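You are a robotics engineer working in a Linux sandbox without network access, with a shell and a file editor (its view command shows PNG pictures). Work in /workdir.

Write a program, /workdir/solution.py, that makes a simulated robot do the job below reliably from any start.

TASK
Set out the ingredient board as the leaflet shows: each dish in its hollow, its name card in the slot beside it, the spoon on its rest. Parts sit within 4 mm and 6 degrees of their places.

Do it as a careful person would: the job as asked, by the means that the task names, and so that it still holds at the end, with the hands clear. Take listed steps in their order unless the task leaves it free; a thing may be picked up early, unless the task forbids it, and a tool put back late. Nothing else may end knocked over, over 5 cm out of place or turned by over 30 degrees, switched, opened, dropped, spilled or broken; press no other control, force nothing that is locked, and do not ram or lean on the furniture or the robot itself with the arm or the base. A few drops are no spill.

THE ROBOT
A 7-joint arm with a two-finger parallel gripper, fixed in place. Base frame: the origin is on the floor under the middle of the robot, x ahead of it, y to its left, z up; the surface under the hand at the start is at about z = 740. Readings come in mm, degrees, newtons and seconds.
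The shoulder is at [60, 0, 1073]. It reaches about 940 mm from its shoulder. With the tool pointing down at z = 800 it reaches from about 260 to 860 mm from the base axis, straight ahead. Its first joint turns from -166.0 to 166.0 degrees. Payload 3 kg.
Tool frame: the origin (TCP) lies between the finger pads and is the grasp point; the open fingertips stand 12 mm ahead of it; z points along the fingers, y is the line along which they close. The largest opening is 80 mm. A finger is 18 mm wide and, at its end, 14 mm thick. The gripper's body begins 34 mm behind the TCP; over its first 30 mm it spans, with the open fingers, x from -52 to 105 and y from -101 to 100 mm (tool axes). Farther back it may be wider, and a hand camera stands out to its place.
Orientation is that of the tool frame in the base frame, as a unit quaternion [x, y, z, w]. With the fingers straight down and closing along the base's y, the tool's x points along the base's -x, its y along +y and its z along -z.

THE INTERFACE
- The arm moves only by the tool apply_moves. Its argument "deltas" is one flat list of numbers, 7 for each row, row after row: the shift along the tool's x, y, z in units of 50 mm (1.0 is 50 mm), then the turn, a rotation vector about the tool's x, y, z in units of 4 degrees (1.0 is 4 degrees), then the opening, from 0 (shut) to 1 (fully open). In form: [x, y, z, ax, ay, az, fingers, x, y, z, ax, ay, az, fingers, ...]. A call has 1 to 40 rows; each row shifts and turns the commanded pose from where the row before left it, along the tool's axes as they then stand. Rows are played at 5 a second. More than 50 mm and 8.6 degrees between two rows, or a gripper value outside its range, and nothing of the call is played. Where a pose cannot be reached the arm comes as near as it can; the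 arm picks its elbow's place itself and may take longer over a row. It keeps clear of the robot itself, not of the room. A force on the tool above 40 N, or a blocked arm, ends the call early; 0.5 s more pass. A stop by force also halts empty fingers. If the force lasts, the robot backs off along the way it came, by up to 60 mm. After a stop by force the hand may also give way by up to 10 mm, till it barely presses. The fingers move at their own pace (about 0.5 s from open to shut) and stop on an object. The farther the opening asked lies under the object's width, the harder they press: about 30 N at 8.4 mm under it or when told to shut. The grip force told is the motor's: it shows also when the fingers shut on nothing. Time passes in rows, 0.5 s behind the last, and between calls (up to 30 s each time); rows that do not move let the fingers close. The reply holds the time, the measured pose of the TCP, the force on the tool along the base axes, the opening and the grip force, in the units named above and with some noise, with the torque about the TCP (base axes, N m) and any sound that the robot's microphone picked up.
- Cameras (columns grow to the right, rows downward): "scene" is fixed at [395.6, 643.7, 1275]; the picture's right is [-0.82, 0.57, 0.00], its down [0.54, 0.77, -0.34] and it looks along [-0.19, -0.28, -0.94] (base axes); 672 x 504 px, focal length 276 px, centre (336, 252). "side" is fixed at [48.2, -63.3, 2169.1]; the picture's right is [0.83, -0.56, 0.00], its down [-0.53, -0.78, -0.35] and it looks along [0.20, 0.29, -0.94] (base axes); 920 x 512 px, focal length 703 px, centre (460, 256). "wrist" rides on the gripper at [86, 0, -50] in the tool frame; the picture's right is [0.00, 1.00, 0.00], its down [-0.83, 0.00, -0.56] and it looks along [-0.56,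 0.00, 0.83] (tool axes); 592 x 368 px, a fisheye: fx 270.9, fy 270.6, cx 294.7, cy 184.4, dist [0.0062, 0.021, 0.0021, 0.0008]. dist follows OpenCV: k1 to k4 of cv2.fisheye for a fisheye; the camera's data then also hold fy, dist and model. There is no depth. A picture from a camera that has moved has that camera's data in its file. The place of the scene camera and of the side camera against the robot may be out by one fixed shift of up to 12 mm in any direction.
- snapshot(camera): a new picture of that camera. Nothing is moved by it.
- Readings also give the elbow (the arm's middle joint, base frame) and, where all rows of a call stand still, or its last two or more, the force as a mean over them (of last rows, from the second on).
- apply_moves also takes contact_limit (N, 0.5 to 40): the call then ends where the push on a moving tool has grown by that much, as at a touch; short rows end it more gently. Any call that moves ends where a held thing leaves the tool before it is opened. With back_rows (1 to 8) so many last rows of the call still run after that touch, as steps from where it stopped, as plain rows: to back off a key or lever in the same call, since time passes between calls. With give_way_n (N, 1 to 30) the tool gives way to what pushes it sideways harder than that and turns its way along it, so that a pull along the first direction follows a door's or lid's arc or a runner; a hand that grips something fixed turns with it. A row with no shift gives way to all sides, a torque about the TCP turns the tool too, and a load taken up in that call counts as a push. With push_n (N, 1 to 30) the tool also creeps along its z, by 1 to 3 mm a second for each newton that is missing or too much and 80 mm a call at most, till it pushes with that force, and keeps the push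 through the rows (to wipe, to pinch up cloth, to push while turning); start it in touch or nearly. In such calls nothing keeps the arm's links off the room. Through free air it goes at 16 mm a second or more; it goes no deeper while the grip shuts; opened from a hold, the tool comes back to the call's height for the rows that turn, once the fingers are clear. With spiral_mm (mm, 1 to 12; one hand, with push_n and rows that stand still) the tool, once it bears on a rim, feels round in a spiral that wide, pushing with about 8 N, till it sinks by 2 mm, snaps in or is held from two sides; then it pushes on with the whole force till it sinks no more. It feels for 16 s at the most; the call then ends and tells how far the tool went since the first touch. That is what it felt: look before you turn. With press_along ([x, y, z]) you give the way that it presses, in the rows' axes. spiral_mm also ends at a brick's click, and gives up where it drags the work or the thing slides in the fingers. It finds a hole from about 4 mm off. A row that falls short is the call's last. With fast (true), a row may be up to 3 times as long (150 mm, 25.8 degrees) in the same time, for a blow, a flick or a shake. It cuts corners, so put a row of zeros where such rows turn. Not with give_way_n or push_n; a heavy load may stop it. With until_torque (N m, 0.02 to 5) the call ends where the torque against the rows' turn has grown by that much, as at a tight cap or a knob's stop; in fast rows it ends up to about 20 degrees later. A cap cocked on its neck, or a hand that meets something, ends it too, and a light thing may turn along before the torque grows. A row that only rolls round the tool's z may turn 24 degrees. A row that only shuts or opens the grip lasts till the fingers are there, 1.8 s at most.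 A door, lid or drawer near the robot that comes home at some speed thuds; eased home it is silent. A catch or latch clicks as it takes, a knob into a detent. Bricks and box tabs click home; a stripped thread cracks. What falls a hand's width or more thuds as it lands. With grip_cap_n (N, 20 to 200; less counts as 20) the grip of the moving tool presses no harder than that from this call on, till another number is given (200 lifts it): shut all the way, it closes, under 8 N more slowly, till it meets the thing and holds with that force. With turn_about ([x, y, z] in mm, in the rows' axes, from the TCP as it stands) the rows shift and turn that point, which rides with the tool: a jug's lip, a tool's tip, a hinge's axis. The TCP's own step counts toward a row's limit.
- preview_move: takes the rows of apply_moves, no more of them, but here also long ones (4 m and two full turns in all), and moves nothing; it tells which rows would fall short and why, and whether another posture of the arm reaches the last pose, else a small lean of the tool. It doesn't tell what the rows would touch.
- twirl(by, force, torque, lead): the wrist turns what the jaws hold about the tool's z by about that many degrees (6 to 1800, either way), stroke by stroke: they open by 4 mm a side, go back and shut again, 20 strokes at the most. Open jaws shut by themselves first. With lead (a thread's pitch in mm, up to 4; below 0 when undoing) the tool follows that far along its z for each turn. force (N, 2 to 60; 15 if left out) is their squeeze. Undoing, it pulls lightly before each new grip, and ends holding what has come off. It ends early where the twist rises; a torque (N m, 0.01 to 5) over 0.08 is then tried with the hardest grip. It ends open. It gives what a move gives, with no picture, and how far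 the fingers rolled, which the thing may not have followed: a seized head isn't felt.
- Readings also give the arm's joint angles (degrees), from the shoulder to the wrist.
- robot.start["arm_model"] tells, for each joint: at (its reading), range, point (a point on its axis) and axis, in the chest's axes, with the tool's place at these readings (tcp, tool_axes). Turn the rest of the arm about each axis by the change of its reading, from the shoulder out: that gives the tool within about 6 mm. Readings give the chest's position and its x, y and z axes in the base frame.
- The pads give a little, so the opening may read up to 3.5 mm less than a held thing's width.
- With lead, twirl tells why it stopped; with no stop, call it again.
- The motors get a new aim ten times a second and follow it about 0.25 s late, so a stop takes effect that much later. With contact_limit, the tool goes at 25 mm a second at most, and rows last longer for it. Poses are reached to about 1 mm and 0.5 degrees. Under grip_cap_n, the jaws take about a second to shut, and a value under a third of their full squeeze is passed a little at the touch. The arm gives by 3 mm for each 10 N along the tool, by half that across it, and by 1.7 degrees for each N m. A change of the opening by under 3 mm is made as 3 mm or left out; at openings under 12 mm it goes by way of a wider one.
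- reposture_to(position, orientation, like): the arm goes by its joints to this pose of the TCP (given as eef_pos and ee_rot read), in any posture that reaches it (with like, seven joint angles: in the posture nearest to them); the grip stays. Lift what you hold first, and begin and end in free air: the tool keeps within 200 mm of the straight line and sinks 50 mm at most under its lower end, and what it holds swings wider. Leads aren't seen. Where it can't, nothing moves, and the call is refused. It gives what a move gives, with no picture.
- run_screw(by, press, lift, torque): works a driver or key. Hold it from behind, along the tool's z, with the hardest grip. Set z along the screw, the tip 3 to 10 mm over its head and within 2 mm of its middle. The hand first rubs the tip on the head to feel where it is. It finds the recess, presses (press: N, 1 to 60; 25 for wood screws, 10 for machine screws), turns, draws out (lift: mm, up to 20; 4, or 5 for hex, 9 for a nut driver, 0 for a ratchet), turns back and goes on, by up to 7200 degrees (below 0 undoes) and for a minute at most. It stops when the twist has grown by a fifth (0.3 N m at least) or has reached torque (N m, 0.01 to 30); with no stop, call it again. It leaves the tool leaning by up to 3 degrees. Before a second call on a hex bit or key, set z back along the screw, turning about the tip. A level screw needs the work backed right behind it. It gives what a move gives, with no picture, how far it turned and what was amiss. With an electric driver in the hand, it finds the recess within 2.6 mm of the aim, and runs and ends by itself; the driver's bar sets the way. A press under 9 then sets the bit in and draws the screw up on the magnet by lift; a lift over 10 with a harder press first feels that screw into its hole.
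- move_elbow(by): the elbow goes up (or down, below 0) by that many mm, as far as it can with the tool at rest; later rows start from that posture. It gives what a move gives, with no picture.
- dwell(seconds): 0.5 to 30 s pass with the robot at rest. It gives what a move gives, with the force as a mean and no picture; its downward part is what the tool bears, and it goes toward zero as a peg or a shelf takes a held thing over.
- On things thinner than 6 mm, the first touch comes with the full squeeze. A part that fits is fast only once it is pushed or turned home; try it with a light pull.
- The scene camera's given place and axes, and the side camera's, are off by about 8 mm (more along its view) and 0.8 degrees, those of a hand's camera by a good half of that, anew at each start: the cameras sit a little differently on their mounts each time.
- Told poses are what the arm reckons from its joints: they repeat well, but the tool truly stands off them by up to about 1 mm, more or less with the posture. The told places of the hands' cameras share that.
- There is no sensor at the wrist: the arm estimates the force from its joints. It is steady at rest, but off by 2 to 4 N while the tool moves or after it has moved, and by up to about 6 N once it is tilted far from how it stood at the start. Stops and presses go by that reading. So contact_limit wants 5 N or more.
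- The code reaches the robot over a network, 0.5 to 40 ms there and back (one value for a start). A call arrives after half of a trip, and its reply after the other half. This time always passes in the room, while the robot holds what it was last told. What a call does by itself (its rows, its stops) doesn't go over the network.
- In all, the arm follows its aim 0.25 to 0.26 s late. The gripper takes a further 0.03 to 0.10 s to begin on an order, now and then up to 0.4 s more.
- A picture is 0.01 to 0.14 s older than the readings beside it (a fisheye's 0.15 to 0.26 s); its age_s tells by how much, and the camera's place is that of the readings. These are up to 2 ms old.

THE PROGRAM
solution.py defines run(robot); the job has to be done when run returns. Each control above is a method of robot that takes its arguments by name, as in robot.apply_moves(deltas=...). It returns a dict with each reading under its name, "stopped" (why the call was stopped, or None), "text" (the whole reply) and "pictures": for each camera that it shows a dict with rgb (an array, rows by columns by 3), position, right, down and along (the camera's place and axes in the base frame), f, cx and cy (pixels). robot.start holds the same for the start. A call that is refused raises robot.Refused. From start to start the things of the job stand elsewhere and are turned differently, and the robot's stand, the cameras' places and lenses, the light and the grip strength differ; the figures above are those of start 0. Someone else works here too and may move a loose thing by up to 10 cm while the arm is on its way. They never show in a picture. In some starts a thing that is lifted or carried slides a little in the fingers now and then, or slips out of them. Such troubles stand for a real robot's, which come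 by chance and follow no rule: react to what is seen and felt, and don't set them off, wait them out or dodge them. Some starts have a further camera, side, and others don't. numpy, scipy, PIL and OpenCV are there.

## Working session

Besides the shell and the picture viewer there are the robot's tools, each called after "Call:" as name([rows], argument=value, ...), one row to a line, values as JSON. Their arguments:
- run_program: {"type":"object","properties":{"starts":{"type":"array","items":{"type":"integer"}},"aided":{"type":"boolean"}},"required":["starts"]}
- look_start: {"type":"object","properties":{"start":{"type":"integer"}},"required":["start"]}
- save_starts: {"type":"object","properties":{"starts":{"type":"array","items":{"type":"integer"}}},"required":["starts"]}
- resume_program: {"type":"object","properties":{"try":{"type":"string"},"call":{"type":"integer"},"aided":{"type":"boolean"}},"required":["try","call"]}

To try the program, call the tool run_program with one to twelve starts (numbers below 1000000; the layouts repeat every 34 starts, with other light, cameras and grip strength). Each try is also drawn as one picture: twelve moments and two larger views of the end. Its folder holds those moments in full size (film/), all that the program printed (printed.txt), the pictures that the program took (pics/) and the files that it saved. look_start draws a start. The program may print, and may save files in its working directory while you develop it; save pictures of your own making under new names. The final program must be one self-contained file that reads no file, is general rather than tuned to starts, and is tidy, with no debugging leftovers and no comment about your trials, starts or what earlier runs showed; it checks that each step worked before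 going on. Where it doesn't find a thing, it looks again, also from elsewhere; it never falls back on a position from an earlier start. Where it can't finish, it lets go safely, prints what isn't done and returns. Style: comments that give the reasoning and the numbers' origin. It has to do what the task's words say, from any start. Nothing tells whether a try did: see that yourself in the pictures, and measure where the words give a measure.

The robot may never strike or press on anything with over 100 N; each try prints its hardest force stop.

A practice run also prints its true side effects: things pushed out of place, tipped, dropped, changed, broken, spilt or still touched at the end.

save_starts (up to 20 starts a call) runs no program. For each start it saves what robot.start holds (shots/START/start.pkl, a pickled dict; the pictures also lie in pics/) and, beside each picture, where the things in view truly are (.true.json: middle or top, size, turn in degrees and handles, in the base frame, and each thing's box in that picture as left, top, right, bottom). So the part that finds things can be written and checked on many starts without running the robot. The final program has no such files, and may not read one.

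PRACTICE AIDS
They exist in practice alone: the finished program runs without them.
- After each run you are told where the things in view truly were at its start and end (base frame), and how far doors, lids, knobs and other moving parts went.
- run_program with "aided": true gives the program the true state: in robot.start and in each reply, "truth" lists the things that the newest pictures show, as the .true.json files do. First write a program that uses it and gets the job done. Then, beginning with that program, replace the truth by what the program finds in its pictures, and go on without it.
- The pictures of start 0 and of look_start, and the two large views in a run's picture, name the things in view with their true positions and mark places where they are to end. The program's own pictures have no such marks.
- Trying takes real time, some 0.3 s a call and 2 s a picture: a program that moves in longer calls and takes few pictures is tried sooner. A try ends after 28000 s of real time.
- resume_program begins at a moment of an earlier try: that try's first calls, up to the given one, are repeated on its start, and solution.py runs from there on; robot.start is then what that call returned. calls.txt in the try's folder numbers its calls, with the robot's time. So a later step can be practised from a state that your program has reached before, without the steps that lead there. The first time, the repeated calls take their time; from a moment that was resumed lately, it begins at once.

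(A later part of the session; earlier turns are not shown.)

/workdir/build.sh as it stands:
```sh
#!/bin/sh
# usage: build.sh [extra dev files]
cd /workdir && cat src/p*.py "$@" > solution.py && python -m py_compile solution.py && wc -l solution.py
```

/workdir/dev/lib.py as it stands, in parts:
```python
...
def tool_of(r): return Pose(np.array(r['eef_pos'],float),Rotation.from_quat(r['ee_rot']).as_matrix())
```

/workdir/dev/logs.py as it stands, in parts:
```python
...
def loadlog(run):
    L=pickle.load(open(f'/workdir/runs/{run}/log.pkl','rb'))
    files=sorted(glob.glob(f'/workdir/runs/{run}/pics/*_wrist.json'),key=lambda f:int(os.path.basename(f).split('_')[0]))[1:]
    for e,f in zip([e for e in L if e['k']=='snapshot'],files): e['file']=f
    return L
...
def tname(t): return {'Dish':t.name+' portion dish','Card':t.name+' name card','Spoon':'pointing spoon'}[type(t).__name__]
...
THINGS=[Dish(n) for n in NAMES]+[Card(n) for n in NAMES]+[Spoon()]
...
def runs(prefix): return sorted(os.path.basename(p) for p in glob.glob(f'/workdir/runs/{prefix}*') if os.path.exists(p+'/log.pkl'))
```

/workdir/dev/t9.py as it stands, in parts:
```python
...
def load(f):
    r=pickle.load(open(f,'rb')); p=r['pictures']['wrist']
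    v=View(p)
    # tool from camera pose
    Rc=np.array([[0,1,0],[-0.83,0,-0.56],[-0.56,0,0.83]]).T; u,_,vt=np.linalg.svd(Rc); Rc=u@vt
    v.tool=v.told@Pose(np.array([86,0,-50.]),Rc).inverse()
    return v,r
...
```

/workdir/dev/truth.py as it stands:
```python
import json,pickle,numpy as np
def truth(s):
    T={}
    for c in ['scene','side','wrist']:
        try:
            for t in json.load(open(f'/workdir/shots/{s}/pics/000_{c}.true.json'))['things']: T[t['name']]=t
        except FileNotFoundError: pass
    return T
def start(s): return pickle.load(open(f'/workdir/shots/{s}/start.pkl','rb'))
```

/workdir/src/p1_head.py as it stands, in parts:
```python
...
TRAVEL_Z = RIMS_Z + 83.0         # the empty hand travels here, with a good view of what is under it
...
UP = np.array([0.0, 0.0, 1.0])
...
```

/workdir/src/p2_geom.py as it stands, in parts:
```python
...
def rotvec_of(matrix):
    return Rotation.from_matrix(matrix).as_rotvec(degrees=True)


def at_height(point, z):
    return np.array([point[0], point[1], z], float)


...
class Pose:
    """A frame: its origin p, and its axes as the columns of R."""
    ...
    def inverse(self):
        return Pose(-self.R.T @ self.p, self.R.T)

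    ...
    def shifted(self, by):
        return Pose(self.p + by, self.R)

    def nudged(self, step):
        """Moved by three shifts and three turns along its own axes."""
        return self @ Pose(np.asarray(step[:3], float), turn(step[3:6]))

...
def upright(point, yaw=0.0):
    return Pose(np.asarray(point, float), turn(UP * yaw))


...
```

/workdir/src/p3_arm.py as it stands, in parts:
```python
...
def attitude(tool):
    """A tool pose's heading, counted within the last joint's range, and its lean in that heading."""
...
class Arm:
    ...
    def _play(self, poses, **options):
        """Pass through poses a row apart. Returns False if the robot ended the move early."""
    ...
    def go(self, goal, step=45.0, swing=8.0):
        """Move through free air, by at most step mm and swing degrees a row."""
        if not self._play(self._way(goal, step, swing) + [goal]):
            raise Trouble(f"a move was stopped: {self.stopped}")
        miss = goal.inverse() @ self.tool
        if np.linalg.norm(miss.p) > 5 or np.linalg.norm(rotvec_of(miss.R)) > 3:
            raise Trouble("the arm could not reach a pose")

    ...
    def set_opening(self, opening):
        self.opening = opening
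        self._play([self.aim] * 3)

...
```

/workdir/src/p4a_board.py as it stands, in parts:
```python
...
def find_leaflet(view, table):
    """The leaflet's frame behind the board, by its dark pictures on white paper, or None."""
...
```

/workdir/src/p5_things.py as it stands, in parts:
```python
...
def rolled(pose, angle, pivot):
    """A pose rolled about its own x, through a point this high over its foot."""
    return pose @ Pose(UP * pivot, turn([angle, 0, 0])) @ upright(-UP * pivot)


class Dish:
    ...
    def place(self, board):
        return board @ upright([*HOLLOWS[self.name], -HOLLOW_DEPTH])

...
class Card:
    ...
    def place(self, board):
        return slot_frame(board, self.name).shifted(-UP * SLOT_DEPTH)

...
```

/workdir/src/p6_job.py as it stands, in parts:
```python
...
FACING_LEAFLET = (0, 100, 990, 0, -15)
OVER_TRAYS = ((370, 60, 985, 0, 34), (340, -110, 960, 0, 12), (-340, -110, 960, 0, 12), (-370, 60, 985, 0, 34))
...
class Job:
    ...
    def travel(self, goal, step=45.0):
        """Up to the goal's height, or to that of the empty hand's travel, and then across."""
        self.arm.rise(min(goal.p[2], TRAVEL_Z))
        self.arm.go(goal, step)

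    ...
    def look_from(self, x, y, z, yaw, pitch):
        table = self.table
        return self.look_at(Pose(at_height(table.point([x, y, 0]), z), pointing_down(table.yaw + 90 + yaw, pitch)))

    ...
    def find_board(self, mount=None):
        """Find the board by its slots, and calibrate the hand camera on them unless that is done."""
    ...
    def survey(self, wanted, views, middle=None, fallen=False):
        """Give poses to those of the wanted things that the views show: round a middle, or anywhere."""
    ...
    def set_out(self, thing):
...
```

```bash
cd /workdir && cat src/p6_job.py
```

```text
# ---------------------------------------------------------------------------------------------
# The job
# ---------------------------------------------------------------------------------------------

# Stands for the hand, as (x, y, z, yaw, pitch) in the table's frame: the board's, with y away from
# the robot. Near and far, turned and pitched, the first ones show up each error of the mount.
OVER_BOARD = (0, 0, 1000, 0, 34)
ROUND_BOARD = ((0, 0, 950, 0, 0), (-100, 60, 885, 0, 15), (0, 0, 980, 70, 20), (0, 0, 980, -70, 20),
               (100, 60, 885, 0, 15))
FACING_LEAFLET = (0, 100, 990, 0, -15)
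OVER_TRAYS = ((370, 60, 985, 0, 34), (340, -110, 960, 0, 12), (-340, -110, 960, 0, 12), (-370, 60, 985, 0, 34))
ROUND_SPOT = ((0, 30, 960, 0, 25), (-90, -40, 930, -35, 10), (90, -40, 930, 35, 10))

# Where to try a card that meets the slot's edge, along and across it: it has 1.1 and 0.7 mm of play.
SLOT_TRIES = ((0, 0), (0, 0), (1.4, 0), (-1.4, 0), (0, 0.9), (0, -0.9), (1.4, 0.9), (-1.4, -0.9),
              (1.4, -0.9), (-1.4, 0.9), (2.8, 0), (-2.8, 0))


class Job:
    def __init__(self, robot):
        self.arm = Arm(robot)
        self.first_views = [View(picture, self.arm.tool if camera == "wrist" else None)
                            for camera, picture in robot.start["pictures"].items()]
        self.dishes, self.cards = [Dish(name) for name in NAMES], [Card(name) for name in NAMES]
        self.spoon = Spoon()
        self.things = self.dishes + self.cards + [self.spoon]
        self.planner = Planner(self.things)
        self.board, self.done = None, []

    def work(self):
        self.find_board()
        self.planner.leaflet = find_leaflet(self.look_from(*FACING_LEAFLET), self.table)
        self.survey(self.things, [self.look_from(*stand) for stand in OVER_TRAYS])

        # Low before tall and far before near, so that less is in the hand's way.
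        def low_and_far(thing):
            return thing.height, -np.linalg.norm(thing.place(self.board).p - SHOULDER)

        order = sorted(self.dishes, key=low_and_far) + sorted(self.cards, key=low_and_far) + [self.spoon]
        for _ in range(2):
            for thing in order:
                if thing not in self.done:
                    self.set_out(thing)
            self.review()
            if len(self.done) == len(self.things):
                break

    # ---- Moving and looking

    @property
    def table(self):
        away = self.board.R[:, 1] @ level(bearing(self.board.p)) > 0
        return self.board @ upright(np.zeros(3), 0 if away else 180)

    def travel(self, goal, step=45.0):
        """Up to the goal's height, or to that of the empty hand's travel, and then across."""
        self.arm.rise(min(goal.p[2], TRAVEL_Z))
        self.arm.go(goal, step)

    def look_at(self, tool):
        """A view from this pose, drawn back as far as the reach and the leaflet ask."""
        tool = within_reach(tool)
        while self.planner.leaflet_gap(tool) < 15:
            tool = tool.shifted(-5 * self.table.R[:, 1])
        self.travel(tool)
        return self.arm.look()

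    def look_from(self, x, y, z, yaw, pitch):
        table = self.table
        return self.look_at(Pose(at_height(table.point([x, y, 0]), z), pointing_down(table.yaw + 90 + yaw, pitch)))

    def look_aslant(self, card, tool):
        """A view from 60 mm beside a card, on the robot's side. Edge-on, its ends hardly show."""
        side = card.R[:, 1] * [1, 1, 0]
        return self.look_at(tool.shifted(-60 * side * np.sign(side @ level(bearing(card.p)))))

    # ---- Finding the board

    def find_board(self, mount=None):
        """Find the board by its slots, and calibrate the hand camera on them unless that is done."""
        empty = [card.name for card in self.cards if card not in self.done]
        known = self.board
        self.board = known or rough_board(self.first_views)
        for _ in range(3):
            views = [self.look_from(*OVER_BOARD)]
            self.board = match_slots(views[0], self.board)
            views += [self.look_from(*stand) for stand in ROUND_BOARD]
            board, fitted, agreeing = fit_board(views, self.board, mount, empty)
            if agreeing >= 2 * len(empty):
                break
            self.board = known or rough_board(views)
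        else:
            raise Trouble("the board's slots were not found")
        if known is None:
            rgb, seen = views[0].plan(board, 200, 150, 4)
            self.arm.mount, self.arm.board_hue = fitted, np.median(hues(rgb[seen]), 0)
        for thing in self.done:
            thing.pose = thing.place(board)
        self.board = board

    def board_is_there(self, view):
        """Whether a view shows an empty slot, or a dish that was set out, where it should be."""
        near = sorted((dish for dish in self.dishes if dish in self.done),
                      key=lambda dish: np.linalg.norm(dish.pose.p - view.tool.p))[:3]
        return (any(slot_ends(view, slot_frame(self.board, card.name), 3.0) is not None
                    for card in self.cards if card not in self.done)
                or any(self.sits_well(dish, self.sight(dish, [view], dish.pose, dish.standing)) for dish in near))

    # ---- Finding the things

    def sight(self, thing, views, guess, spread):
        """The thing as these views show it near a guess, or None if they do not."""
        seen = fit_outline(thing, views, guess, spread, guess.shifted(UP * thing.pivot), thing.hidden)
        sure = seen.support >= thing.least_support and seen.share > 0.15
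        return seen if sure and thing.colour_miss(views, seen.pose) < 0.11 else None

    def survey(self, wanted, views, middle=None, fallen=False):
        """Give poses to those of the wanted things that the views show: round a middle, or anywhere."""
        table = self.table
        area = upright(at_height(table.p if middle is None else middle, TRAY_Z), table.yaw)
        found = []
        for thing in wanted:
            thing.pose = None
            for guess in thing.candidates(views, area, (600, 260) if middle is None else (200, 200)):
                near = [view for view in views if np.linalg.norm((view.pose.p - guess.p)[:2]) < 330] or views
                if (np.abs(self.board.local(guess.p)[:2]) < BOARD_HALF).all():
                    guess = guess.shifted(UP * (BOARD_Z - TRAY_Z))
                seen = self.sight(thing, near, guess, thing.fallen if fallen else thing.standing)
                if seen:
                    found.append((isinstance(thing, Card), -seen.support, len(found), thing, seen.pose))
        # No two things share a place. Food can pass for a card, so the dishes choose first.
        for *_, thing, pose in sorted(found):
            centre = pose.point(UP * thing.height / 2)
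            if thing.pose is None and all(other.pose is None or other.gap(centre) > 6 for other in self.things):
                thing.pose = pose

    def search(self, thing, last_seen):
        """Look for a thing from three sides round where it was, and then all over the table."""
        if last_seen is not None:
            x, y, _ = self.table.local(last_seen)
            views = [self.look_from(x + stand[0], y + stand[1], *stand[2:]) for stand in ROUND_SPOT]
            self.survey([thing], views, last_seen, fallen=True)
        if thing.pose is None:
            views = [self.look_from(*stand) for stand in (*OVER_TRAYS[:2], ROUND_BOARD[0], OVER_BOARD, *OVER_TRAYS[2:])]
            self.survey([thing], views, fallen=True)
        if thing.pose is None:
            raise Trouble("it is nowhere to be seen")

    def see_again(self, thing, views):
        """Refine a thing's pose on close views, of which the last has to show it."""
        seen = self.sight(thing, views[-1:], thing.pose, thing.standing)
        if seen is None:
            thing.pose = None
            raise Trouble("it is not where it was")
        thing.pose = (self.sight(thing, views, seen.pose, thing.standing) or seen).pose

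    # ---- One thing from its tray to its place

    def set_out(self, thing):
        last_seen = None
        for _ in range(5):
            try:
                if thing.pose is None:
                    self.search(thing, last_seen)
                last_seen = thing.pose.p
                hold = self.take(thing)
                last_seen = None
                self.put(thing, hold)
                last_seen = thing.pose.p
                self.inspect(thing)
                self.done.append(thing)
                return
            except Trouble as trouble:
                print(f"{thing.label}: {trouble}")
                if last_seen is None:
                    last_seen = self.arm.tool.p
                self.let_go(thing)

    def take(self, thing):
        """Grip a thing and lift it. Returns the tool's pose in the thing's frame."""
        arm = self.arm
        grip, hold = self.planner.grip(thing, thing.place(self.board), attitude(arm.aim)[0])
        stance = thing.pose.inverse() @ grip
        arm.opening = thing.approach
        hover = Pose(at_height(grip.p, TRAVEL_Z), grip.R)
        views = [self.look_aslant(thing.pose, hover) if isinstance(thing, Card) else self.look_at(hover)]
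        self.see_again(thing, views)

        # The last look is from as close as is safe, since someone may move the thing meanwhile.
        axis = thing.pose.R[:, 2]
        near = (thing.pose @ stance).shifted(axis * 30)
        arm.go(Pose(at_height(near.p, max(near.p[2], RIMS_Z + 30)), near.R))
        if near.p[2] < arm.aim.p[2] - 2:
            arm.go(near)
        self.see_again(thing, views + [arm.look()])
        grip = thing.pose @ stance
        arm.go(grip.shifted(axis * 25), 10.0)
        if arm.feel(grip):
            short = (arm.tool.p - grip.p) @ axis + 1.0
            if short > 7:
                raise Trouble("a finger met something on the way down")
            arm.go(grip.shifted(axis * short))
            hold = hold.shifted(UP * short)
        arm.set_opening(0)
        if not 1.0 < arm.width < 10.0:
            thing.pose = None
            raise Trouble(f"the fingers shut to {arm.width} mm, which is not its thickness")
        self.taken_at = arm.aim
        arm.rise(RIMS_Z + thing.headroom + hold.p[2], 15.0)
        return hold

    def carry(self, thing, goal, hold, aside=0.0):
        """Bring a held thing over a goal for the tool, just clear of the rims, and look."""
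        height = RIMS_Z + thing.headroom + hold.p[2]
        self.arm.rise(height, 15.0)
        self.arm.go(within_reach(Pose(at_height(goal.p + aside, height), goal.R), 1.0), 30.0)
        view = self.arm.look()
        if not self.arm.holding:
            raise Trouble("it slipped out of the fingers")
        return view

    def put(self, thing, hold):
        """Set the held thing in its place, let go and rise."""
        arm = self.arm
        for moved in (False, True):
            if moved:
                self.find_board(arm.mount)
            place = thing.place(self.board)
            stance, _ = self.planner.stance(thing, place, hold, False, attitude(arm.aim)[0])
            aside = thing.outward(self.board) * 13 if isinstance(thing, Card) else 0.0
            view = self.carry(thing, stance @ hold, hold, aside)
            if self.board_is_there(view):
                break
        if isinstance(thing, Card):
            self.insert(thing, stance, hold, view)
        else:
            hold = thing.held(view, hold)
            arm.go((stance @ hold).shifted(UP * (LONGEST_SLIDE + HOLLOW_DEPTH)), 20.0)
            arm.feel((stance @ hold).shifted(-UP * 4), 3.0)
        if not arm.holding:
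            raise Trouble("it slipped out of the fingers")
        arm.set_opening(thing.release)
        thing.pose = place
        arm.rise(TRAVEL_Z)

    def insert(self, card, stance, hold, view):
        """Lower the held card half way into its slot; let go there, it drops in upright."""
        arm, slot = self.arm, slot_frame(self.board, card.name)
        outward = card.outward(self.board)
        for count, (along, across) in enumerate(SLOT_TRIES):
            if count:
                view = self.carry(card, stance @ hold, hold, outward * 13)
            shift = card.end_shift(view, view.tool @ hold.inverse())
            # The grip is good to 2 mm. More means a slide, and so may a miss at the first try.
            if shift is None or abs(shift) > 2.2 or count == 1:
                self.grip_afresh(card, (stance @ hold).shifted(UP * (SLOT_DEPTH - card.drop) + outward * 5.5))
                view = self.carry(card, stance @ hold, hold, outward * 13)
                shift = card.end_shift(view, view.tool @ hold.inverse()) or 0.0
            hold = hold.shifted(np.array([-shift, 0.0, 0.0]))
            aim = (slot_as_seen(view, slot) or slot).point([along, across, 0.0])
            goal = (stance @ hold).shifted(aim - slot.p)
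            arm.go(goal.shifted(UP * 40), 20.0)
            arm.go(goal.shifted(UP * 11), 15.0)
            if not arm.feel(goal, 1.5) or arm.tool.p[2] < goal.p[2] + 2:
                return
        raise Trouble("it does not go into its slot")

    def grip_afresh(self, card, standing):
        """Stand the held card on the board between loose fingers, and grip it as was planned."""
        arm = self.arm
        arm.go(standing.shifted(UP * (LONGEST_SLIDE + 3)), 20.0)
        if not arm.feel(standing.shifted(-UP * 5), 2.0):
            raise Trouble("it did not come to stand on the board")
        arm.set_opening(card.release)
        arm.go(standing, 4.0)
        arm.set_opening(0)

    def let_go(self, thing):
        """After a trouble: put a thing that is still held back where it was, and rise."""
        arm = self.arm
        if arm.opening == 0:
            arm.look()
            if arm.holding and thing.pose is not None:
                self.travel(Pose(at_height(self.taken_at.p, TRAVEL_Z), self.taken_at.R), 30.0)
                arm.go(self.taken_at.shifted(UP * (LONGEST_SLIDE + 15)), 20.0)
                arm.feel(self.taken_at.shifted(-UP * 4), 3.0)
            else:
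                thing.pose = None
            arm.set_opening(thing.release)
        arm.rise(TRAVEL_Z)

    # ---- Checking

    def sits_well(self, thing, seen):
        """Within 3.2 mm and 5 degrees: what the task allows, less what the measure may be out."""
        if seen is None:
            return False
        off = thing.place(self.board).inverse() @ seen.pose
        middle = UP * thing.height / 2
        askew = 0.0 if isinstance(thing, Dish) else abs(wrap(off.yaw))
        return np.linalg.norm(off.point(middle) - middle) < 3.2 and max(off.tilt, askew) < 5.0

    def inspect(self, thing):
        """Make sure, from over its place, that a thing sits well."""
        place = thing.place(self.board)
        self.arm.opening = 40.0
        views = [self.look_at(self.arm.aim)]
        if isinstance(thing, Card):
            views.append(self.look_aslant(place, self.arm.aim))
        seen = self.sight(thing, views, place, thing.seated)
        thing.pose = seen and seen.pose
        if not self.sits_well(thing, seen):
            if not self.board_is_there(views[0]):
                self.find_board(self.arm.mount)
            raise Trouble("it does not sit well in its place")

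    def review(self):
        """Look over the whole board once more, and closer at whatever seems amiss."""
        self.arm.opening = FULL_OPENING
        views = [self.look_from(x, y, 930, yaw, 15) for x, y, yaw in
                 ((-120, 90, 0), (-120, -70, -40), (120, -70, 40), (120, 90, 0))]
        for thing in list(self.done):
            place = thing.place(self.board)
            near = sorted(views, key=lambda view: np.linalg.norm(view.pose.p - place.p))[:3]
            if not self.sits_well(thing, self.sight(thing, near, place, thing.seated)):
                try:
                    grip, _ = self.planner.grip(thing, place, attitude(self.arm.aim)[0])
                    self.travel(Pose(at_height(grip.p, TRAVEL_Z), grip.R))
                    self.inspect(thing)
                except Trouble as trouble:
                    print(f"{thing.label}: {trouble}")
                    self.done.remove(thing)


def run(robot):
    job = Job(robot)
    try:
        job.work()
    except (Trouble, robot.Refused) as trouble:
        print(f"Stopped: {trouble}")
    left = [thing.label for thing in job.things if thing not in job.done]
    print("Not in place: " + ", ".join(left) if left else "The board is set out.")
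```

```bash
cd /workdir && cat dev/spy.py dev/lib.py dev/logs.py dev/show.py; for f in e1 e2 e3 e5 e8 e9; do echo "--- $f"; cat dev/$f.py; done; ls; ls runs 2>/dev/null | tail -30
```

```text
import pickle, json
def tname(t): return {'Dish':t.name+' portion dish','Card':t.name+' name card','Spoon':'pointing spoon'}[type(t).__name__]
class Spy:
    def __init__(s,robot):
        s.r=robot; s.start=robot.start; s.n=0; s.T={t['name']:t for t in robot.start.get('truth',[])}; s.stack=[]; s.thing=None; s.log=[]; s.Refused=robot.Refused; s.last=robot.start; s.notes=[]; s.job=None; s.inhand=None
    @property
    def tag(s): return '/'.join(s.stack)+(' '+s.thing.label if s.thing else '')
    def __getattr__(s,k):
        f=getattr(s.r,k)
        def g(**kw):
            r=f(**kw); s.n+=1
            if 'eef_pos' in r: s.last=r
            tool=Pose(np.array(s.last['eef_pos']),Rotation.from_quat(s.last['ee_rot']).as_matrix())
            cur=tname(s.thing) if s.thing else None
            held=cur if s.job and s.job.arm.opening==0 else None
            for t in r.get('truth',[]):
                o=s.T.get(t['name']); s.T[t['name']]=t
                if t['name']==held:
                    h=tool.local(t['centre'])
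                    if s.inhand is not None and np.abs(h-s.inhand).max()>2.9: print('  ~~ slide',s.n,s.tag,(h-s.inhand).round().tolist(),'tilt',t['tilt'],'w',s.last['gripper_width'])
                    s.inhand=h
                elif o and (np.abs(np.subtract(o['centre'],t['centre'])).max()>(2.5 if t['name']!=cur else 6.5) or abs(o['tilt']-t['tilt'])>(1 if t['name']!=cur else 5)):
                    print('  !!',s.n,s.tag,'|',t['name'],o['centre'],o['yaw'],'->',t['centre'],t['yaw'],'tilt',t['tilt'])
            if not held: s.inhand=None
            if r.get('stopped') and 'as much as was asked' not in str(r['stopped']): print('  stop',s.n,s.tag,r['stopped'][:110])
            s.log.append(dict(n=s.n,k=k,tag=s.tag,held=held,T={a:dict(b) for a,b in s.T.items()},seen=[t['name'] for t in r.get('truth',[])],**{a:s.last[a] for a in ('eef_pos','ee_rot','gripper_width','force','clock','stopped','text')}))
            return r
        return g
def traced(spy,name):
    f=getattr(Job,name)
    def g(self,*a,**kw):
        spy.job=self; spy.stack.append(name); was=spy.thing
        if name in('set_out','inspect'): spy.thing=a[0]
        if name in('grip_afresh','search') or name=='find_board' and a or name=='inspect' and 'review' in spy.stack: print('  >>',spy.n,spy.tag)
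        try:
            r=f(self,*a,**kw)
            if name=='find_board': spy.log[-1].update(mount=self.arm.mount,board=(self.board.p,self.board.R))
            if name=='survey':
                for t in a[0]:
                    q=spy.T.get(tname(t))
                    if t.pose is None: print('  survey missed',t.label)
                    elif q and np.linalg.norm(t.pose.point(UP*t.height/2)-q['centre'])>5: print('  survey off',t.label,(t.pose.point(UP*t.height/2)-q['centre']).round(1),round(t.pose.tilt),q['tilt'])
            return r
        finally:
            spy.stack.pop(); spy.thing=was
            if spy.log: spy.log[-1].setdefault('poses',{}).update({t.label:(t.pose.p,t.pose.R) for t in self.things if t.pose is not None})
            if name=='set_out': pickle.dump(spy.log,open('log.pkl','wb'))
    setattr(Job,name,g)
plain_run=run
def run(robot):
    spy=Spy(robot)
    for n in ('find_board','survey','search','set_out','take','carry','put','insert','grip_afresh','let_go','inspect','review'): traced(spy,n)
    try: plain_run(spy)
    finally:
        pickle.dump(spy.log,open('log.pkl','wb')); print('calls',spy.n,'clock',spy.last['clock'])
import glob,sys,os
sys.path.insert(0,'/workdir/dev')
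from truth import truth,start
import pickle,json,time
for _f in sorted(glob.glob('/workdir/src/p*.py')): exec(compile(open(_f).read(),_f,'exec'))
np.set_printoptions(precision=2,suppress=True,linewidth=170)
def tool_of(r): return Pose(np.array(r['eef_pos'],float),Rotation.from_quat(r['ee_rot']).as_matrix())
from lib import *
def loadlog(run):
    L=pickle.load(open(f'/workdir/runs/{run}/log.pkl','rb'))
    files=sorted(glob.glob(f'/workdir/runs/{run}/pics/*_wrist.json'),key=lambda f:int(os.path.basename(f).split('_')[0]))[1:]
    for e,f in zip([e for e in L if e['k']=='snapshot'],files): e['file']=f
    return L
def getview(run,e,mount=None):
    j=json.load(open(e['file']))
    j['rgb']=cv2.imread(e['file'][:-4]+'png')[:,:,::-1]
    v=View(j,tool_of(e),e['gripper_width'])
    return v.mount(mount) if mount is not None else v
def mount_of(L): return [e['mount'] for e in L if 'mount' in e][-1]
def board_of(L): return Pose(*[e['board'] for e in L if 'board' in e][-1])
RUNS=['012_start0','013_start11','013_start4','013_start29','013_start28']
def tp(t): return upright([*t['centre'][:2],t['foot_top_z'][0]],t['yaw'])
def tname(t): return {'Dish':t.name+' portion dish','Card':t.name+' name card','Spoon':'pointing spoon'}[type(t).__name__]
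class Run:
    def __init__(s,run):
        s.name=run; s.L=loadlog(run); s.m=mount_of(s.L); s.B=board_of(s.L); s.snaps=[e for e in s.L if 'file' in e]
        s.B=[Pose(*e['board']) for e in s.L if 'board' in e][0]
        if os.path.exists(f'/workdir/v/cal_{run}.pkl'): p,Rm,s.m=pickle.load(open(f'/workdir/v/cal_{run}.pkl','rb')); s.B=Pose(p,Rm)
        s.table=s.B if s.B.R[:,1]@level(bearing(s.B.p))>0 else s.B@upright(np.zeros(3),180)
        v=getview(run,s.snaps[0],s.m); rgb,seen=v.plan(s.B,200,150,4); s.hue=np.median(hues(rgb[seen]),0)
    def view(s,e):
        v=getview(s.name,e,s.m); v.board_hue=np.float32(s.hue); return v
THINGS=[Dish(n) for n in NAMES]+[Card(n) for n in NAMES]+[Spoon()]
def draw(v,t,pose,col=(0,255,0),im=None):
    im=v.rgb.copy() if im is None else im
    for p in v.project(pose.point(t.outline(pose.local(v.pose.p))[0])):
        x,y=np.round(p).astype(int)
        if 0<=x<im.shape[1] and 0<=y<im.shape[0]: im[y,x]=col
    return im
def true_board(T):
    b=T['ingredient board']; return upright([*b['centre'][:2],758.2],b['yaw'])
def err(t,T,B):
    q=T[tname(t)]; e=t.place(B).local(q['centre'])-UP*t.height/2
    return e,(0 if isinstance(t,Dish) else wrap(2*(q['yaw']-B.yaw))/2),q['tilt']
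def runs(prefix): return sorted(os.path.basename(p) for p in glob.glob(f'/workdir/runs/{prefix}*') if os.path.exists(p+'/log.pkl'))
from logs import *
def sheet(items,out,cols=3,sc=1.0):
    ims=[]
    for im,tag in items:
        im=np.ascontiguousarray(cv2.resize(np.clip(im,0,255).astype(np.uint8)[:,:,::-1],None,fx=sc,fy=sc,interpolation=cv2.INTER_CUBIC)); cv2.putText(im,tag,(4,14),0,0.45,(0,255,255),1); ims.append(im)
    h=max(i.shape[0] for i in ims); w=max(i.shape[1] for i in ims); W=np.zeros((-(-len(ims)//cols)*h,cols*w,3),np.uint8)
    for k,i in enumerate(ims): W[k//cols*h:k//cols*h+i.shape[0],k%cols*w:k%cols*w+i.shape[1]]=i
    cv2.imwrite(out,W)
if __name__=='__main__':
    import re
    items=[]
    for a in sys.argv[1:]:
        run,pat=a.split(':')
        for e in loadlog(run):
            if e['k']=='snapshot' and re.search(pat,e['tag']): items.append((getview(run,e).rgb[::-1,::-1],f"{run} {e['n']} {e['tag']}"))
    sheet(items,'/workdir/v/s.png'); print(len(items))
--- e1
from logs import *
for run in runs(sys.argv[1]):
    L=loadlog(run); T=L[-1]['T']; B=[Pose(*e['board']) for e in L if 'board' in e][0]; b=T['ingredient board']
    out=[]
    for t in THINGS:
        e,y,tl=err(t,T,B)
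        if np.linalg.norm(e[:2])>2.2 or abs(e[2])>2 or abs(y)>2 or tl>2 or isinstance(t,Spoon): out.append(f'{t.label} {e.round(1)} y{y:.0f} t{tl}')
    print(run,'board',(B.p-[*b['centre'][:2],758.2]).round(1),round(wrap(B.yaw-b['yaw']),1),mount_of(L).round(1),'|',' | '.join(out))
--- e2
from logs import *
# every feel in an insertion: where the card truly was relative to the slot
run=sys.argv[1]; R=Run(run); pat=sys.argv[2]; k=0
for e in R.L:
    if 'insert' in e['tag'] and pat in e['tag'] and e['k']=='apply_moves' and e['stopped'] and 'afresh' not in e['tag']:
        t=[t for t in THINGS if e['tag'].endswith(t.label)][0]
        x,y,tl=err(t,e['T'],R.B); tool=tool_of(e); o=t.place(R.B).inverse()@tool
        print(e['n'],t.label,x.round(1),'tilt',tl,'tcp',o.p.round(1),'lean',round(tool.tilt),'F',e['force'],'reach',round(spare_reach(tool))); k+=1
        if k>=int(sys.argv[3]): break
--- e3
from logs import *
# replay the first survey, reporting the true candidate and the best false one
def one(run,verbose=False):
    R=Run(run); E=[e for e in R.snaps if e['tag']==''][1:5]; V=[R.view(e) for e in E]
    area=upright(at_height(R.table.p,TRAY_Z),R.table.yaw); out=[]
    for t in THINGS:
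        T=tp(E[-1]['T'][tname(t)]); good=(0,0,0); bad=0
        for c in t.candidates(V,area,(600,260)):
            W=[v for v in V if np.linalg.norm((v.pose.p-c.p)[:2])<330] or V
            s=fit_outline(t,W,c,t.standing,c.shifted(UP*t.pivot),t.hidden); cm=t.colour_miss(W,s.pose)
            if np.linalg.norm((s.pose.p-T.p)[:2])<8: good=max(good,(s.support,cm,np.linalg.norm((s.pose.p-T.p)[:2])))
            elif cm<0.11: bad=max(bad,s.support)
        if good[0]<t.least_support+0.12 or good[1]>0.075 or good[2]>2.5 or bad>t.least_support-0.05: out.append(f'{t.label} {good[0]:.2f} c{good[1]:.2f} d{good[2]:.1f} /{bad:.2f}')
    return f'{run} hue{R.hue} '+' | '.join(out)
if __name__=='__main__':
    from multiprocessing import Pool
    with Pool(2) as p:
        for l in p.imap(one,[r for a in sys.argv[1:] for r in runs(a)]): print(l)
--- e5
from logs import *
# refit the calibration with the present source and cache it; then the in-hand and slot biases
for run in [r for a in sys.argv[1:] for r in runs(a)]:
    R=Run(run); V=[R.view(e) for e in R.snaps[:6]]
    B,m,n=fit_board(V,upright(at_height(R.B.p,BOARD_Z),R.B.yaw))
    pickle.dump((B.p,B.R,m),open(f'/workdir/v/cal_{run}.pkl','wb'))
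    res=[]
    for mm,BB in ((R.m,R.B),(m,B)):
        S=[]; seen=set()
        for e in R.snaps:
            t=[t for t in THINGS[7:14] if e['tag'] in('set_out/put/carry '+t.label,'above '+t.label)]
            if not t or t[0] in seen: continue
            t=t[0]; seen.add(t); v=R.view(e).mount(mm); q=e['T'][tname(t)]
            c=v.tool.local(q['centre'])*[1,0,1]; x=np.cross(v.tool.R[:,1],UP); x/=np.linalg.norm(x); x*=np.sign(x@(v.pose.p-v.tool.p))
            y=v.tool.R[:,1]*np.sign(np.cross(UP,x)@v.tool.R[:,1]); P=Pose(v.tool.point(c),np.column_stack([x,y,np.cross(x,y)])).nudged([0,0,-21,0,0,0])
            sh=t.end_shift(v,P); sl=slot_frame(BB,t.name); a=slot_as_seen(v,sl)
            o=np.full(2,np.nan) if a is None else P.R.T[:2]@(a.p-sl.p)
            S.append([np.nan if sh is None else sh,*o])
        S=np.array(S); res.append(f'end {np.nanmedian(S[:,0]):.2f} slot {np.nanmedian(S[:,1:],0)} n{(~np.isnan(S[:,1])).sum()}')
    print(run,n,(B.p-R.B.p).round(1),(m-R.m).round(1),' -> '.join(res),S[:,0].round(1))
--- e8
from logs import *
import collections
def one(run):
    R=Run(run); S=collections.defaultdict(list); out=[]
    def judge(t,V,e,kind):
        place=t.place(R.B); s=fit_outline(t,V,place,t.seated,place.shifted(UP*t.pivot),t.hidden)
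        off=place.inverse()@s.pose; mid=UP*t.height/2; d=off.point(mid)-mid; x,y,tl=err(t,e['T'],R.B); x[2]-=0.5
        k=kind+type(t).__name__; S[k].append([*(d-x),off.tilt-tl,s.support])
        if np.linalg.norm(d-x)>2.4 or abs(off.tilt-tl)>2.9 or s.support<t.least_support+0.03 or t.colour_miss(V,s.pose)>0.09: out.append(f"{run[4:]} {e['n']} {kind} {t.label} fit{d.round(1)} true{x.round(1)} rot{rotvec_of(off.R).round(0)} t{tl} s{s.support:.2f}/{s.share:.1f} c{t.colour_miss(V,s.pose):.2f}")
    for t in THINGS:
        E=[e for e in R.snaps if e['tag']=='set_out/inspect '+t.label]; n=2 if isinstance(t,Card) else 1
        if E: judge(t,[R.view(e) for e in E[:n]],E[0],'I')
    E=[e for e in R.snaps if e['tag']=='review'][:4]; V=[R.view(e) for e in E]
    for t in THINGS:
        if E and np.linalg.norm(err(t,E[0]['T'],R.B)[0])<8: judge(t,sorted(V,key=lambda v:np.linalg.norm(v.pose.p-t.place(R.B).p))[:3],E[0],'R')
    return S,out
if __name__=='__main__':
    from multiprocessing import Pool
    A=collections.defaultdict(list)
    with Pool(2) as p:
        for S,out in p.imap(one,[r for a in sys.argv[1:] for r in runs(a)]):
            for k in S: A[k]+=S[k]
            for l in out: print(l)
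    for k,a in A.items(): a=np.array(a); print(k,len(a),'mean',a.mean(0),'sd',a.std(0)[:4],'min',a[:,4].min().round(2))
--- e9
from logs import *
import collections
S=collections.defaultdict(list)
for run in [r for a in sys.argv[1:] for r in runs(a)]:
    L=loadlog(run); B=[Pose(*e['board']) for e in L if 'board' in e][0]
    for t in THINGS[:7]:
        P=[e for e in L if e['tag']=='set_out/put '+t.label and e['held']]; I=[e for e in L if e['tag']=='set_out/inspect '+t.label]
        if not I: continue
        P=[e for e in P if e['n']<I[0]['n']]; tool=tool_of(P[-1]); pl=t.place(B)
        r=(tool.p-pl.p)*[1,1,0]; rad=np.linalg.norm(r); r/=rad; F=np.array([r,np.cross(UP,r),UP])
        a=P[-2]; ha=F@(np.array(a['T'][tname(t)]['centre'])-tool_of(a).p)+[t.size.radius-3,0,t.height/2-6]
        q=I[0]['T'][tname(t)]; d=F@(np.array(q['centre'])-pl.p-UP*t.height/2)
        S[t.name].append([*ha,a['T'][tname(t)]['tilt'],*d[:2],rad-t.size.radius+3,tool.p[2]-pl.p[2]-t.height+6])
for k,a in S.items(): a=np.array(a); print(k.ljust(10),'mean',np.median(a,0).round(1),'sd',a.std(0).round(1))
for run,name in (('014_start35','chilli'),('014_start37','chilli'),('014_start38','potato'),('014_start40','potato'),('014_start41','ginger')):
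    L=loadlog(run); B=[Pose(*e['board']) for e in L if 'board' in e][0]; t=Card(name)
    n=[e['n'] for e in L if e['tag']=='set_out/inspect '+t.label][0]
    for e in L[n-5:n-1]:
        x,y,tl=err(t,e['T'],B); o=t.place(B).inverse()@tool_of(e)
        print(run[-2:],e['n'],e['tag'][8:18],x.round(1),'t',tl,'tcp',o.p.round(1),'z',o.R[:,2].round(3),'w',e['gripper_width'],e['force'],bool(e['stopped']))
__pycache__
build.sh
dev
pics
runs
shots
solution.py
src
start0
v
002_start1
004_start0
005_start0
006_start0
007_start0
008_start0
009_start0
010_start29
011_start0
012_start0
013_start11
013_start28
013_start29
013_start4
014_start34
014_start35
014_start36
014_start37
014_start38
014_start39
014_start40
014_start41
```

```bash
cd /workdir && ls runs/014_start37 && ls runs/014_start37/film | head -30 && cat runs/014_start37/printed.txt | cut -c1-200 && cat shots/0/pics/*scene.true.json | python -c "
import json,sys
d=json.load(sys.stdin)
for t in (d if isinstance(d,list) else d['things']): print({k:v for k,v in t.items() if k!='box'})" | cut -c1-260
```

```text
calls.txt
film
film.png
log.pkl
pics
printed.txt
solution.py
00_0s.png
01_24s.png
02_72s.png
03_96s.png
04_136s.png
05_170s.png
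06_238s.png
07_295s.png
08_410s.png
09_507s.png
10_666s.png
11_707s.png
  ~~ slide 65 set_out/take tomato dish [0.0, -0.0, 14.0] tilt 2 w 3.7
chilli card: it does not sit well in its place
chilli card: a finger met something on the way down
chilli card: a finger met something on the way down
chilli card: a finger met something on the way down
chilli card: a finger met something on the way down
spoon: it does not sit well in its place
spoon: it does not sit well in its place
  >> 471 review/inspect ginger card
chilli card: a finger met something on the way down
chilli card: a finger met something on the way down
chilli card: a finger met something on the way down
Stopped: row 5 steps farther than a row can; nothing moved
Not in place: chilli card
calls 514 clock 706.8
{'name': 'ingredient board', 'centre': [355.0, 391.0, 756.0], 'size': [440.0, 330.0, 33.0], 'yaw': -48.0, 'tilt': 0, 'foot_top_z': [740.0, 773.0]}
{'name': 'pointing spoon', 'centre': [105.0, 560.0, 754.0], 'size': [125.0, 23.0, 6.0], 'yaw': 45.0, 'tilt': 0, 'foot_top_z': [751.0, 757.0]}
{'name': 'potato portion dish', 'centre': [134.0, 805.0, 771.0], 'size': [120.0, 120.0, 54.0], 'yaw': -134.0, 'tilt': 0, 'foot_top_z': [744.0, 798.0]}
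{'name': 'potato name card', 'centre': [534.0, 142.0, 765.0], 'size': [46.0, 3.0, 42.0], 'yaw': -45.0, 'tilt': 0, 'foot_top_z': [744.0, 786.0]}
{'name': 'tomato portion dish', 'centre': [646.0, 132.0, 765.0], 'size': [76.0, 76.0, 42.0], 'yaw': -29.0, 'tilt': 0, 'foot_top_z': [744.0, 786.0]}
{'name': 'tomato name card', 'centre': [664.0, 272.0, 765.0], 'size': [46.0, 3.0, 42.0], 'yaw': -45.0, 'tilt': 0, 'foot_top_z': [744.0, 786.0]}
{'name': 'chilli portion dish', 'centre': [274.0, 735.0, 765.0], 'size': [76.0, 76.0, 42.0], 'yaw': -102.0, 'tilt': 0, 'foot_top_z': [744.0, 786.0]}
{'name': 'chilli name card', 'centre': [599.0, 207.0, 765.0], 'size': [46.0, 3.0, 42.0], 'yaw': -45.0, 'tilt': 0, 'foot_top_z': [744.0, 786.0]}
{'name': 'ginger portion dish', 'centre': [602.0, -14.0, 765.0], 'size': [76.0, 76.0, 42.0], 'yaw': -147.0, 'tilt': 0, 'foot_top_z': [744.0, 786.0]}
{'name': 'ginger name card', 'centre': [501.0, 110.0, 765.0], 'size': [46.0, 3.0, 42.0], 'yaw': -45.0, 'tilt': 0, 'foot_top_z': [744.0, 786.0]}
{'name': 'onion portion dish', 'centre': [185.0, 647.0, 765.0], 'size': [76.0, 76.0, 42.0], 'yaw': -45.0, 'tilt': 0, 'foot_top_z': [744.0, 786.0]}
{'name': 'onion name card', 'centre': [696.0, 305.0, 765.0], 'size': [46.0, 3.0, 42.0], 'yaw': -45.0, 'tilt': 0, 'foot_top_z': [744.0, 786.0]}
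{'name': 'fenugreek portion dish', 'centre': [766.0, 193.0, 771.0], 'size': [120.0, 120.0, 54.0], 'yaw': -45.0, 'tilt': 0, 'foot_top_z': [744.0, 798.0]}
{'name': 'fenugreek name card', 'centre': [631.0, 240.0, 765.0], 'size': [46.0, 3.0, 42.0], 'yaw': -45.0, 'tilt': 0, 'foot_top_z': [744.0, 786.0]}
{'name': 'carrot portion dish', 'centre': [23.0, 688.0, 771.0], 'size': [120.0, 120.0, 54.0], 'yaw': -25.0, 'tilt': 0, 'foot_top_z': [744.0, 798.0]}
{'name': 'carrot name card', 'centre': [566.0, 175.0, 765.0], 'size': [46.0, 3.0, 42.0], 'yaw': -45.0, 'tilt': 0, 'foot_top_z': [744.0, 786.0]}
```

```bash
cd /workdir/dev && python e9.py 013 014
```

```text
tomato     mean [-0.1 -0.4 -0.8  1.  -0.2 -0.2  0.1  1.3] sd [1.  0.6 4.8 0.4 0.7 0.6 0.4 4.9]
potato     mean [-0.1 -0.5 -0.5  0.5 -0.1 -0.4 -0.   1.1] sd [0.4 1.4 2.8 0.5 0.4 1.2 0.3 2.4]
chilli     mean [ 2.2  0.1 -0.6  3.5  1.9  0.1  0.2  2.2] sd [0.5 0.9 1.1 0.5 1.4 0.5 0.5 0.5]
ginger     mean [ 2.6  0.6 -0.8  4.   1.4  0.6 -0.3  2.8] sd [0.4 0.4 0.6 0.  0.9 0.6 0.7 0.4]
onion      mean [ 0.7 -0.1  1.3  0.   0.5  0.2  0.1 -0.5] sd [0.4 0.5 0.9 0.3 0.4 0.5 0.3 0.2]
fenugreek  mean [-0.1  0.5 -0.3  1.  -0.   0.2  0.   1.6] sd [0.7 0.6 0.8 0.4 0.6 0.6 0.4 0.7]
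carrot     mean [ 0.2  1.4 -0.6  0.   0.1  0.9 -0.2  1.3] sd [0.6 1.2 2.4 0.7 0.8 0.9 0.6 2.1]
35 221 put/insert [-0.2  0.2 15.7] t 1 tcp [-0.1  0.3 53. ] z [ 0.01 -0.   -1.  ] w 2.2 [1.1, -0.3, 0.4] False
35 222 put/insert [-0.2  0.2  4.7] t 0 tcp [-0.4  0.2 41.8] z [-0.  0. -1.] w 2.2 [0.7, -0.2, 1.1] False
35 223 put chilli [0.5 0.9 0.7] t 2 tcp [-0.4  0.2 41.7] z [-0.  0. -1.] w 6.4 [0.7, -0.1, 1.2] False
35 224 put chilli [-0.3  3.   0.7] t 8 tcp [ -0.4  -0.3 137.1] z [-0.  0. -1.] w 6.4 [1.7, 0.6, -0.5] False
37 196 put/insert [ 0.  -0.1 16.7] t 1 tcp [ 0.2 -0.2 53.3] z [-0.  0. -1.] w 2.2 [1.5, 0.1, 2.6] False
37 197 put/insert [0.7 0.6 5.7] t 1 tcp [ 0.3 -0.  42.5] z [-0.  0. -1.] w 2.2 [2.2, 0.4, 2.4] False
37 198 put chilli [ 0.7 -0.9  0.7] t 3 tcp [ 0.3 -0.  42.5] z [-0.  0. -1.] w 6.5 [2.0, 0.6, 2.6] False
37 199 put chilli [ 0.  -1.6  0.7] t 5 tcp [  0.4   0.1 137.1] z [-0.  0. -1.] w 6.5 [1.2, 0.7, -0.2] False
38 379 put/insert [-0.2  0.5 17.1] t 2 tcp [-1.5  0.8 58.7] z [-0. -0. -1.] w 2.3 [-1.1, -1.0, 4.4] False
38 380 put/insert [-0.9 -0.2  7.1] t 2 tcp [-2.   0.8 48.5] z [-0. -0. -1.] w 2.3 [1.6, 1.1, 4.3] False
38 381 put potato [-0.2 -0.9  1.1] t 3 tcp [-1.6  1.1 48. ] z [-0. -0. -1.] w 6.5 [1.5, 0.9, 2.7] False
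38 382 put potato [-0.2 -0.9  1.1] t 3 tcp [ -1.8   0.9 137.9] z [-0. -0. -1.] w 6.5 [0.0, 0.9, -0.1] False
40 278 put/insert [ 2.2 -0.3 15. ] t 1 tcp [-0.1 -0.2 56.4] z [ 0. -0. -1.] w 2.3 [0.4, 0.5, 0.4] False
40 279 put/insert [ 2.2 -0.3  4. ] t 1 tcp [-0.2 -0.3 45.4] z [ 0. -0. -1.] w 2.3 [0.5, 1.9, 0.2] False
40 280 put potato [ 2.1 -1.3 -1. ] t 2 tcp [-0.2 -0.3 45.3] z [ 0. -0. -1.] w 6.7 [0.7, 1.6, 1.0] False
40 281 put potato [ 2.1 -2.3 -1. ] t 5 tcp [  0.3  -0.2 135.6] z [-0.   -0.01 -1.  ] w 6.7 [0.1, 1.2, -1.9] False
41 667 put/insert [-0.1  0.7 17.2] t 1 tcp [-0.1  0.2 53.6] z [-0. -0. -1.] w 2.3 [-0.3, 0.5, -1.3] False
41 668 put/insert [-0.1  0.7  5.2] t 1 tcp [ 0.2  0.6 41.8] z [-0. -0. -1.] w 2.3 [-1.5, -0.1, -0.2] False
41 669 put ginger [-0.8 -0.   0.2] t 2 tcp [ 0.2  0.6 41.8] z [-0. -0. -1.] w 6.8 [-1.2, -0.4, -0.2] False
41 670 put ginger [-0.7 -1.4  0.2] t 6 tcp [ -0.2   0.6 137.1] z [-0. -0. -1.] w 6.8 [-1.3, -0.1, -1.4] False
```

```bash
cd /workdir/dev && cat > e10.py <<'E'
from logs import *
import collections
C=collections.Counter()
for run in [r for a in sys.argv[1:] for r in runs(a)]:
    L=loadlog(run); B=[Pose(*e['board']) for e in L if 'board' in e][0]; out=[]
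    for t in THINGS[7:14]:
        I=[e['n'] for e in L if e['tag']=='set_out/inspect '+t.label]
        if not I: continue
        n=I[0]; tl=[L[k]['T'][tname(t)]['tilt'] for k in (n-4,n-3,n-2,n+3,min(n+40,len(L)-1))]
        o=t.place(B).inverse()@tool_of(L[n-4]); roll=np.degrees(np.arcsin(o.R[1,2]))
        out.append(t.name[:3]+''.join(map(str,tl))+f'({roll:.0f})'); C[tl[-2]]+=1
    print(run,' '.join(out))
print(sorted(C.items()))
E
python e10.py 012 013 014; sed -n 190,202p ../runs/014_start37/calls.txt | cut -c1-220
```

```text
012_start0 
013_start11 
013_start28 
013_start29 
013_start4 
014_start34 tom00000(-0) pot00000(0) chi00002(-0) gin00000(0) oni13000(0) fen01000(-0) car00000(0)
014_start35 tom00000(0) pot00000(-0) chi02880(0) gin00000(-0) oni03000(0) fen02668(-0) car00000(-0)
014_start36 tom13000(1) pot14000(2) chi20000(2) gin00000(0) oni00000(0) fen00000(-0) car00000(0)
014_start37 tom00000(0) pot00000(-0) chi13555(0) gin02000(-0) oni00000(-0) fen00000(-0) car52000(-0)
014_start38 tom03000(-0) pot23333(-0) chi12000(-0) gin10000(-0) oni00000(-0) fen01000(0) car00000(-0)
014_start39 tom02000(-0) pot00000(0) chi00000(-0) gin02000(0) oni00000(0) fen00000(-0) car00000(-0)
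014_start40 tom00000(-0) pot12550(-0) chi10000(0) gin14000(0) oni00000(0) fen02220(0) car00000(0)
014_start41 tom02525252(0) pot10000(-0) chi01000(-0) gin12665(-0) oni10000(0) fen03000(-0) car11000(-0)
[(0, 48), (2, 1), (3, 1), (5, 2), (6, 2), (8, 1), (25, 1)]
190 275.5 s apply_moves
191 278.0 s apply_moves
192 280.6 s apply_moves
193 281.6 s dwell
194 281.6 s snapshot
195 283.4 s apply_moves
196 284.9 s apply_moves
197 287.4 s apply_moves
198 288.8 s apply_moves
199 290.7 s apply_moves
200 291.8 s apply_moves
201 292.8 s dwell
202 292.8 s snapshot
```

```bash
cd /workdir && cat > dev/exp2.py <<'E'

import collections
def run(robot):
    job=Job(robot); arm=job.arm
    last={}
    class W:
        start=robot.start; Refused=robot.Refused
        def __getattr__(s,k):
            f=getattr(robot,k)
            def g(**kw):
                r=f(**kw)
                for t in r.get('truth',[]): last[t['name']]=t
                return r
            return g
    arm.robot=W()
    job.find_board()
    job.planner.leaflet = find_leaflet(job.look_from(*FACING_LEAFLET), job.table)
    job.survey(job.things, [job.look_from(*stand) for stand in OVER_TRAYS])
    card=job.cards[5]; job.set_out(card)
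    place=card.place(job.board); rng=np.random.default_rng(1)
    grip,hold=job.planner.grip(card,place,attitude(arm.aim)[0]); 
    st=[s for s in (place,place@upright(np.zeros(3),180))]; st=min(st,key=lambda s:np.linalg.norm(rotvec_of((s@hold).R.T@grip.R))); grip=st@hold
    tilt=lambda: last['fenugreek name card']['tilt']
    job.travel(Pose(at_height(grip.p,TRAVEL_Z),grip.R)); R=collections.defaultdict(list)
    arm.opening=18; arm.go(grip.shifted(UP*30))
    for k in range(216):
        S='ABCDEF'[k%6]
        arm.opening=18; arm.go(grip,15.0); arm.set_opening(0)
        if not arm.holding: print('lost',k); break
        drop={'B':0.3,'C':2}.get(S,5)
        g=rolled(st.nudged([rng.uniform(-.8,.8),rng.uniform(-.5,.5),drop,0,0,rng.uniform(-.3,.3)]),rng.uniform(-1.3,1.3),2)@hold
        arm._play([grip.shifted(UP*3),g.shifted(UP*(6-drop)),g.shifted(UP*(4-drop*.6)),g.shifted(UP*1),g,g]) 
        arm.set_opening(4.2 if S=='F' else 6.5); a=tilt()
        if S=='D': arm._play([arm.aim]*10)
        if S=='F': arm._play([arm.aim]*3)
        if S=='E': arm.set_opening(0); arm.set_opening(6.5)
        b=tilt()
        arm.go(g.shifted(UP*50),25.0); R[S].append((a,b,tilt()))
    for S,a in R.items():
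        a=np.array(a); print(S,len(a),[sorted(collections.Counter(a[:,i].tolist()).items()) for i in range(3)])
E
./build.sh dev/exp2.py
```

```text
1394 solution.py
```

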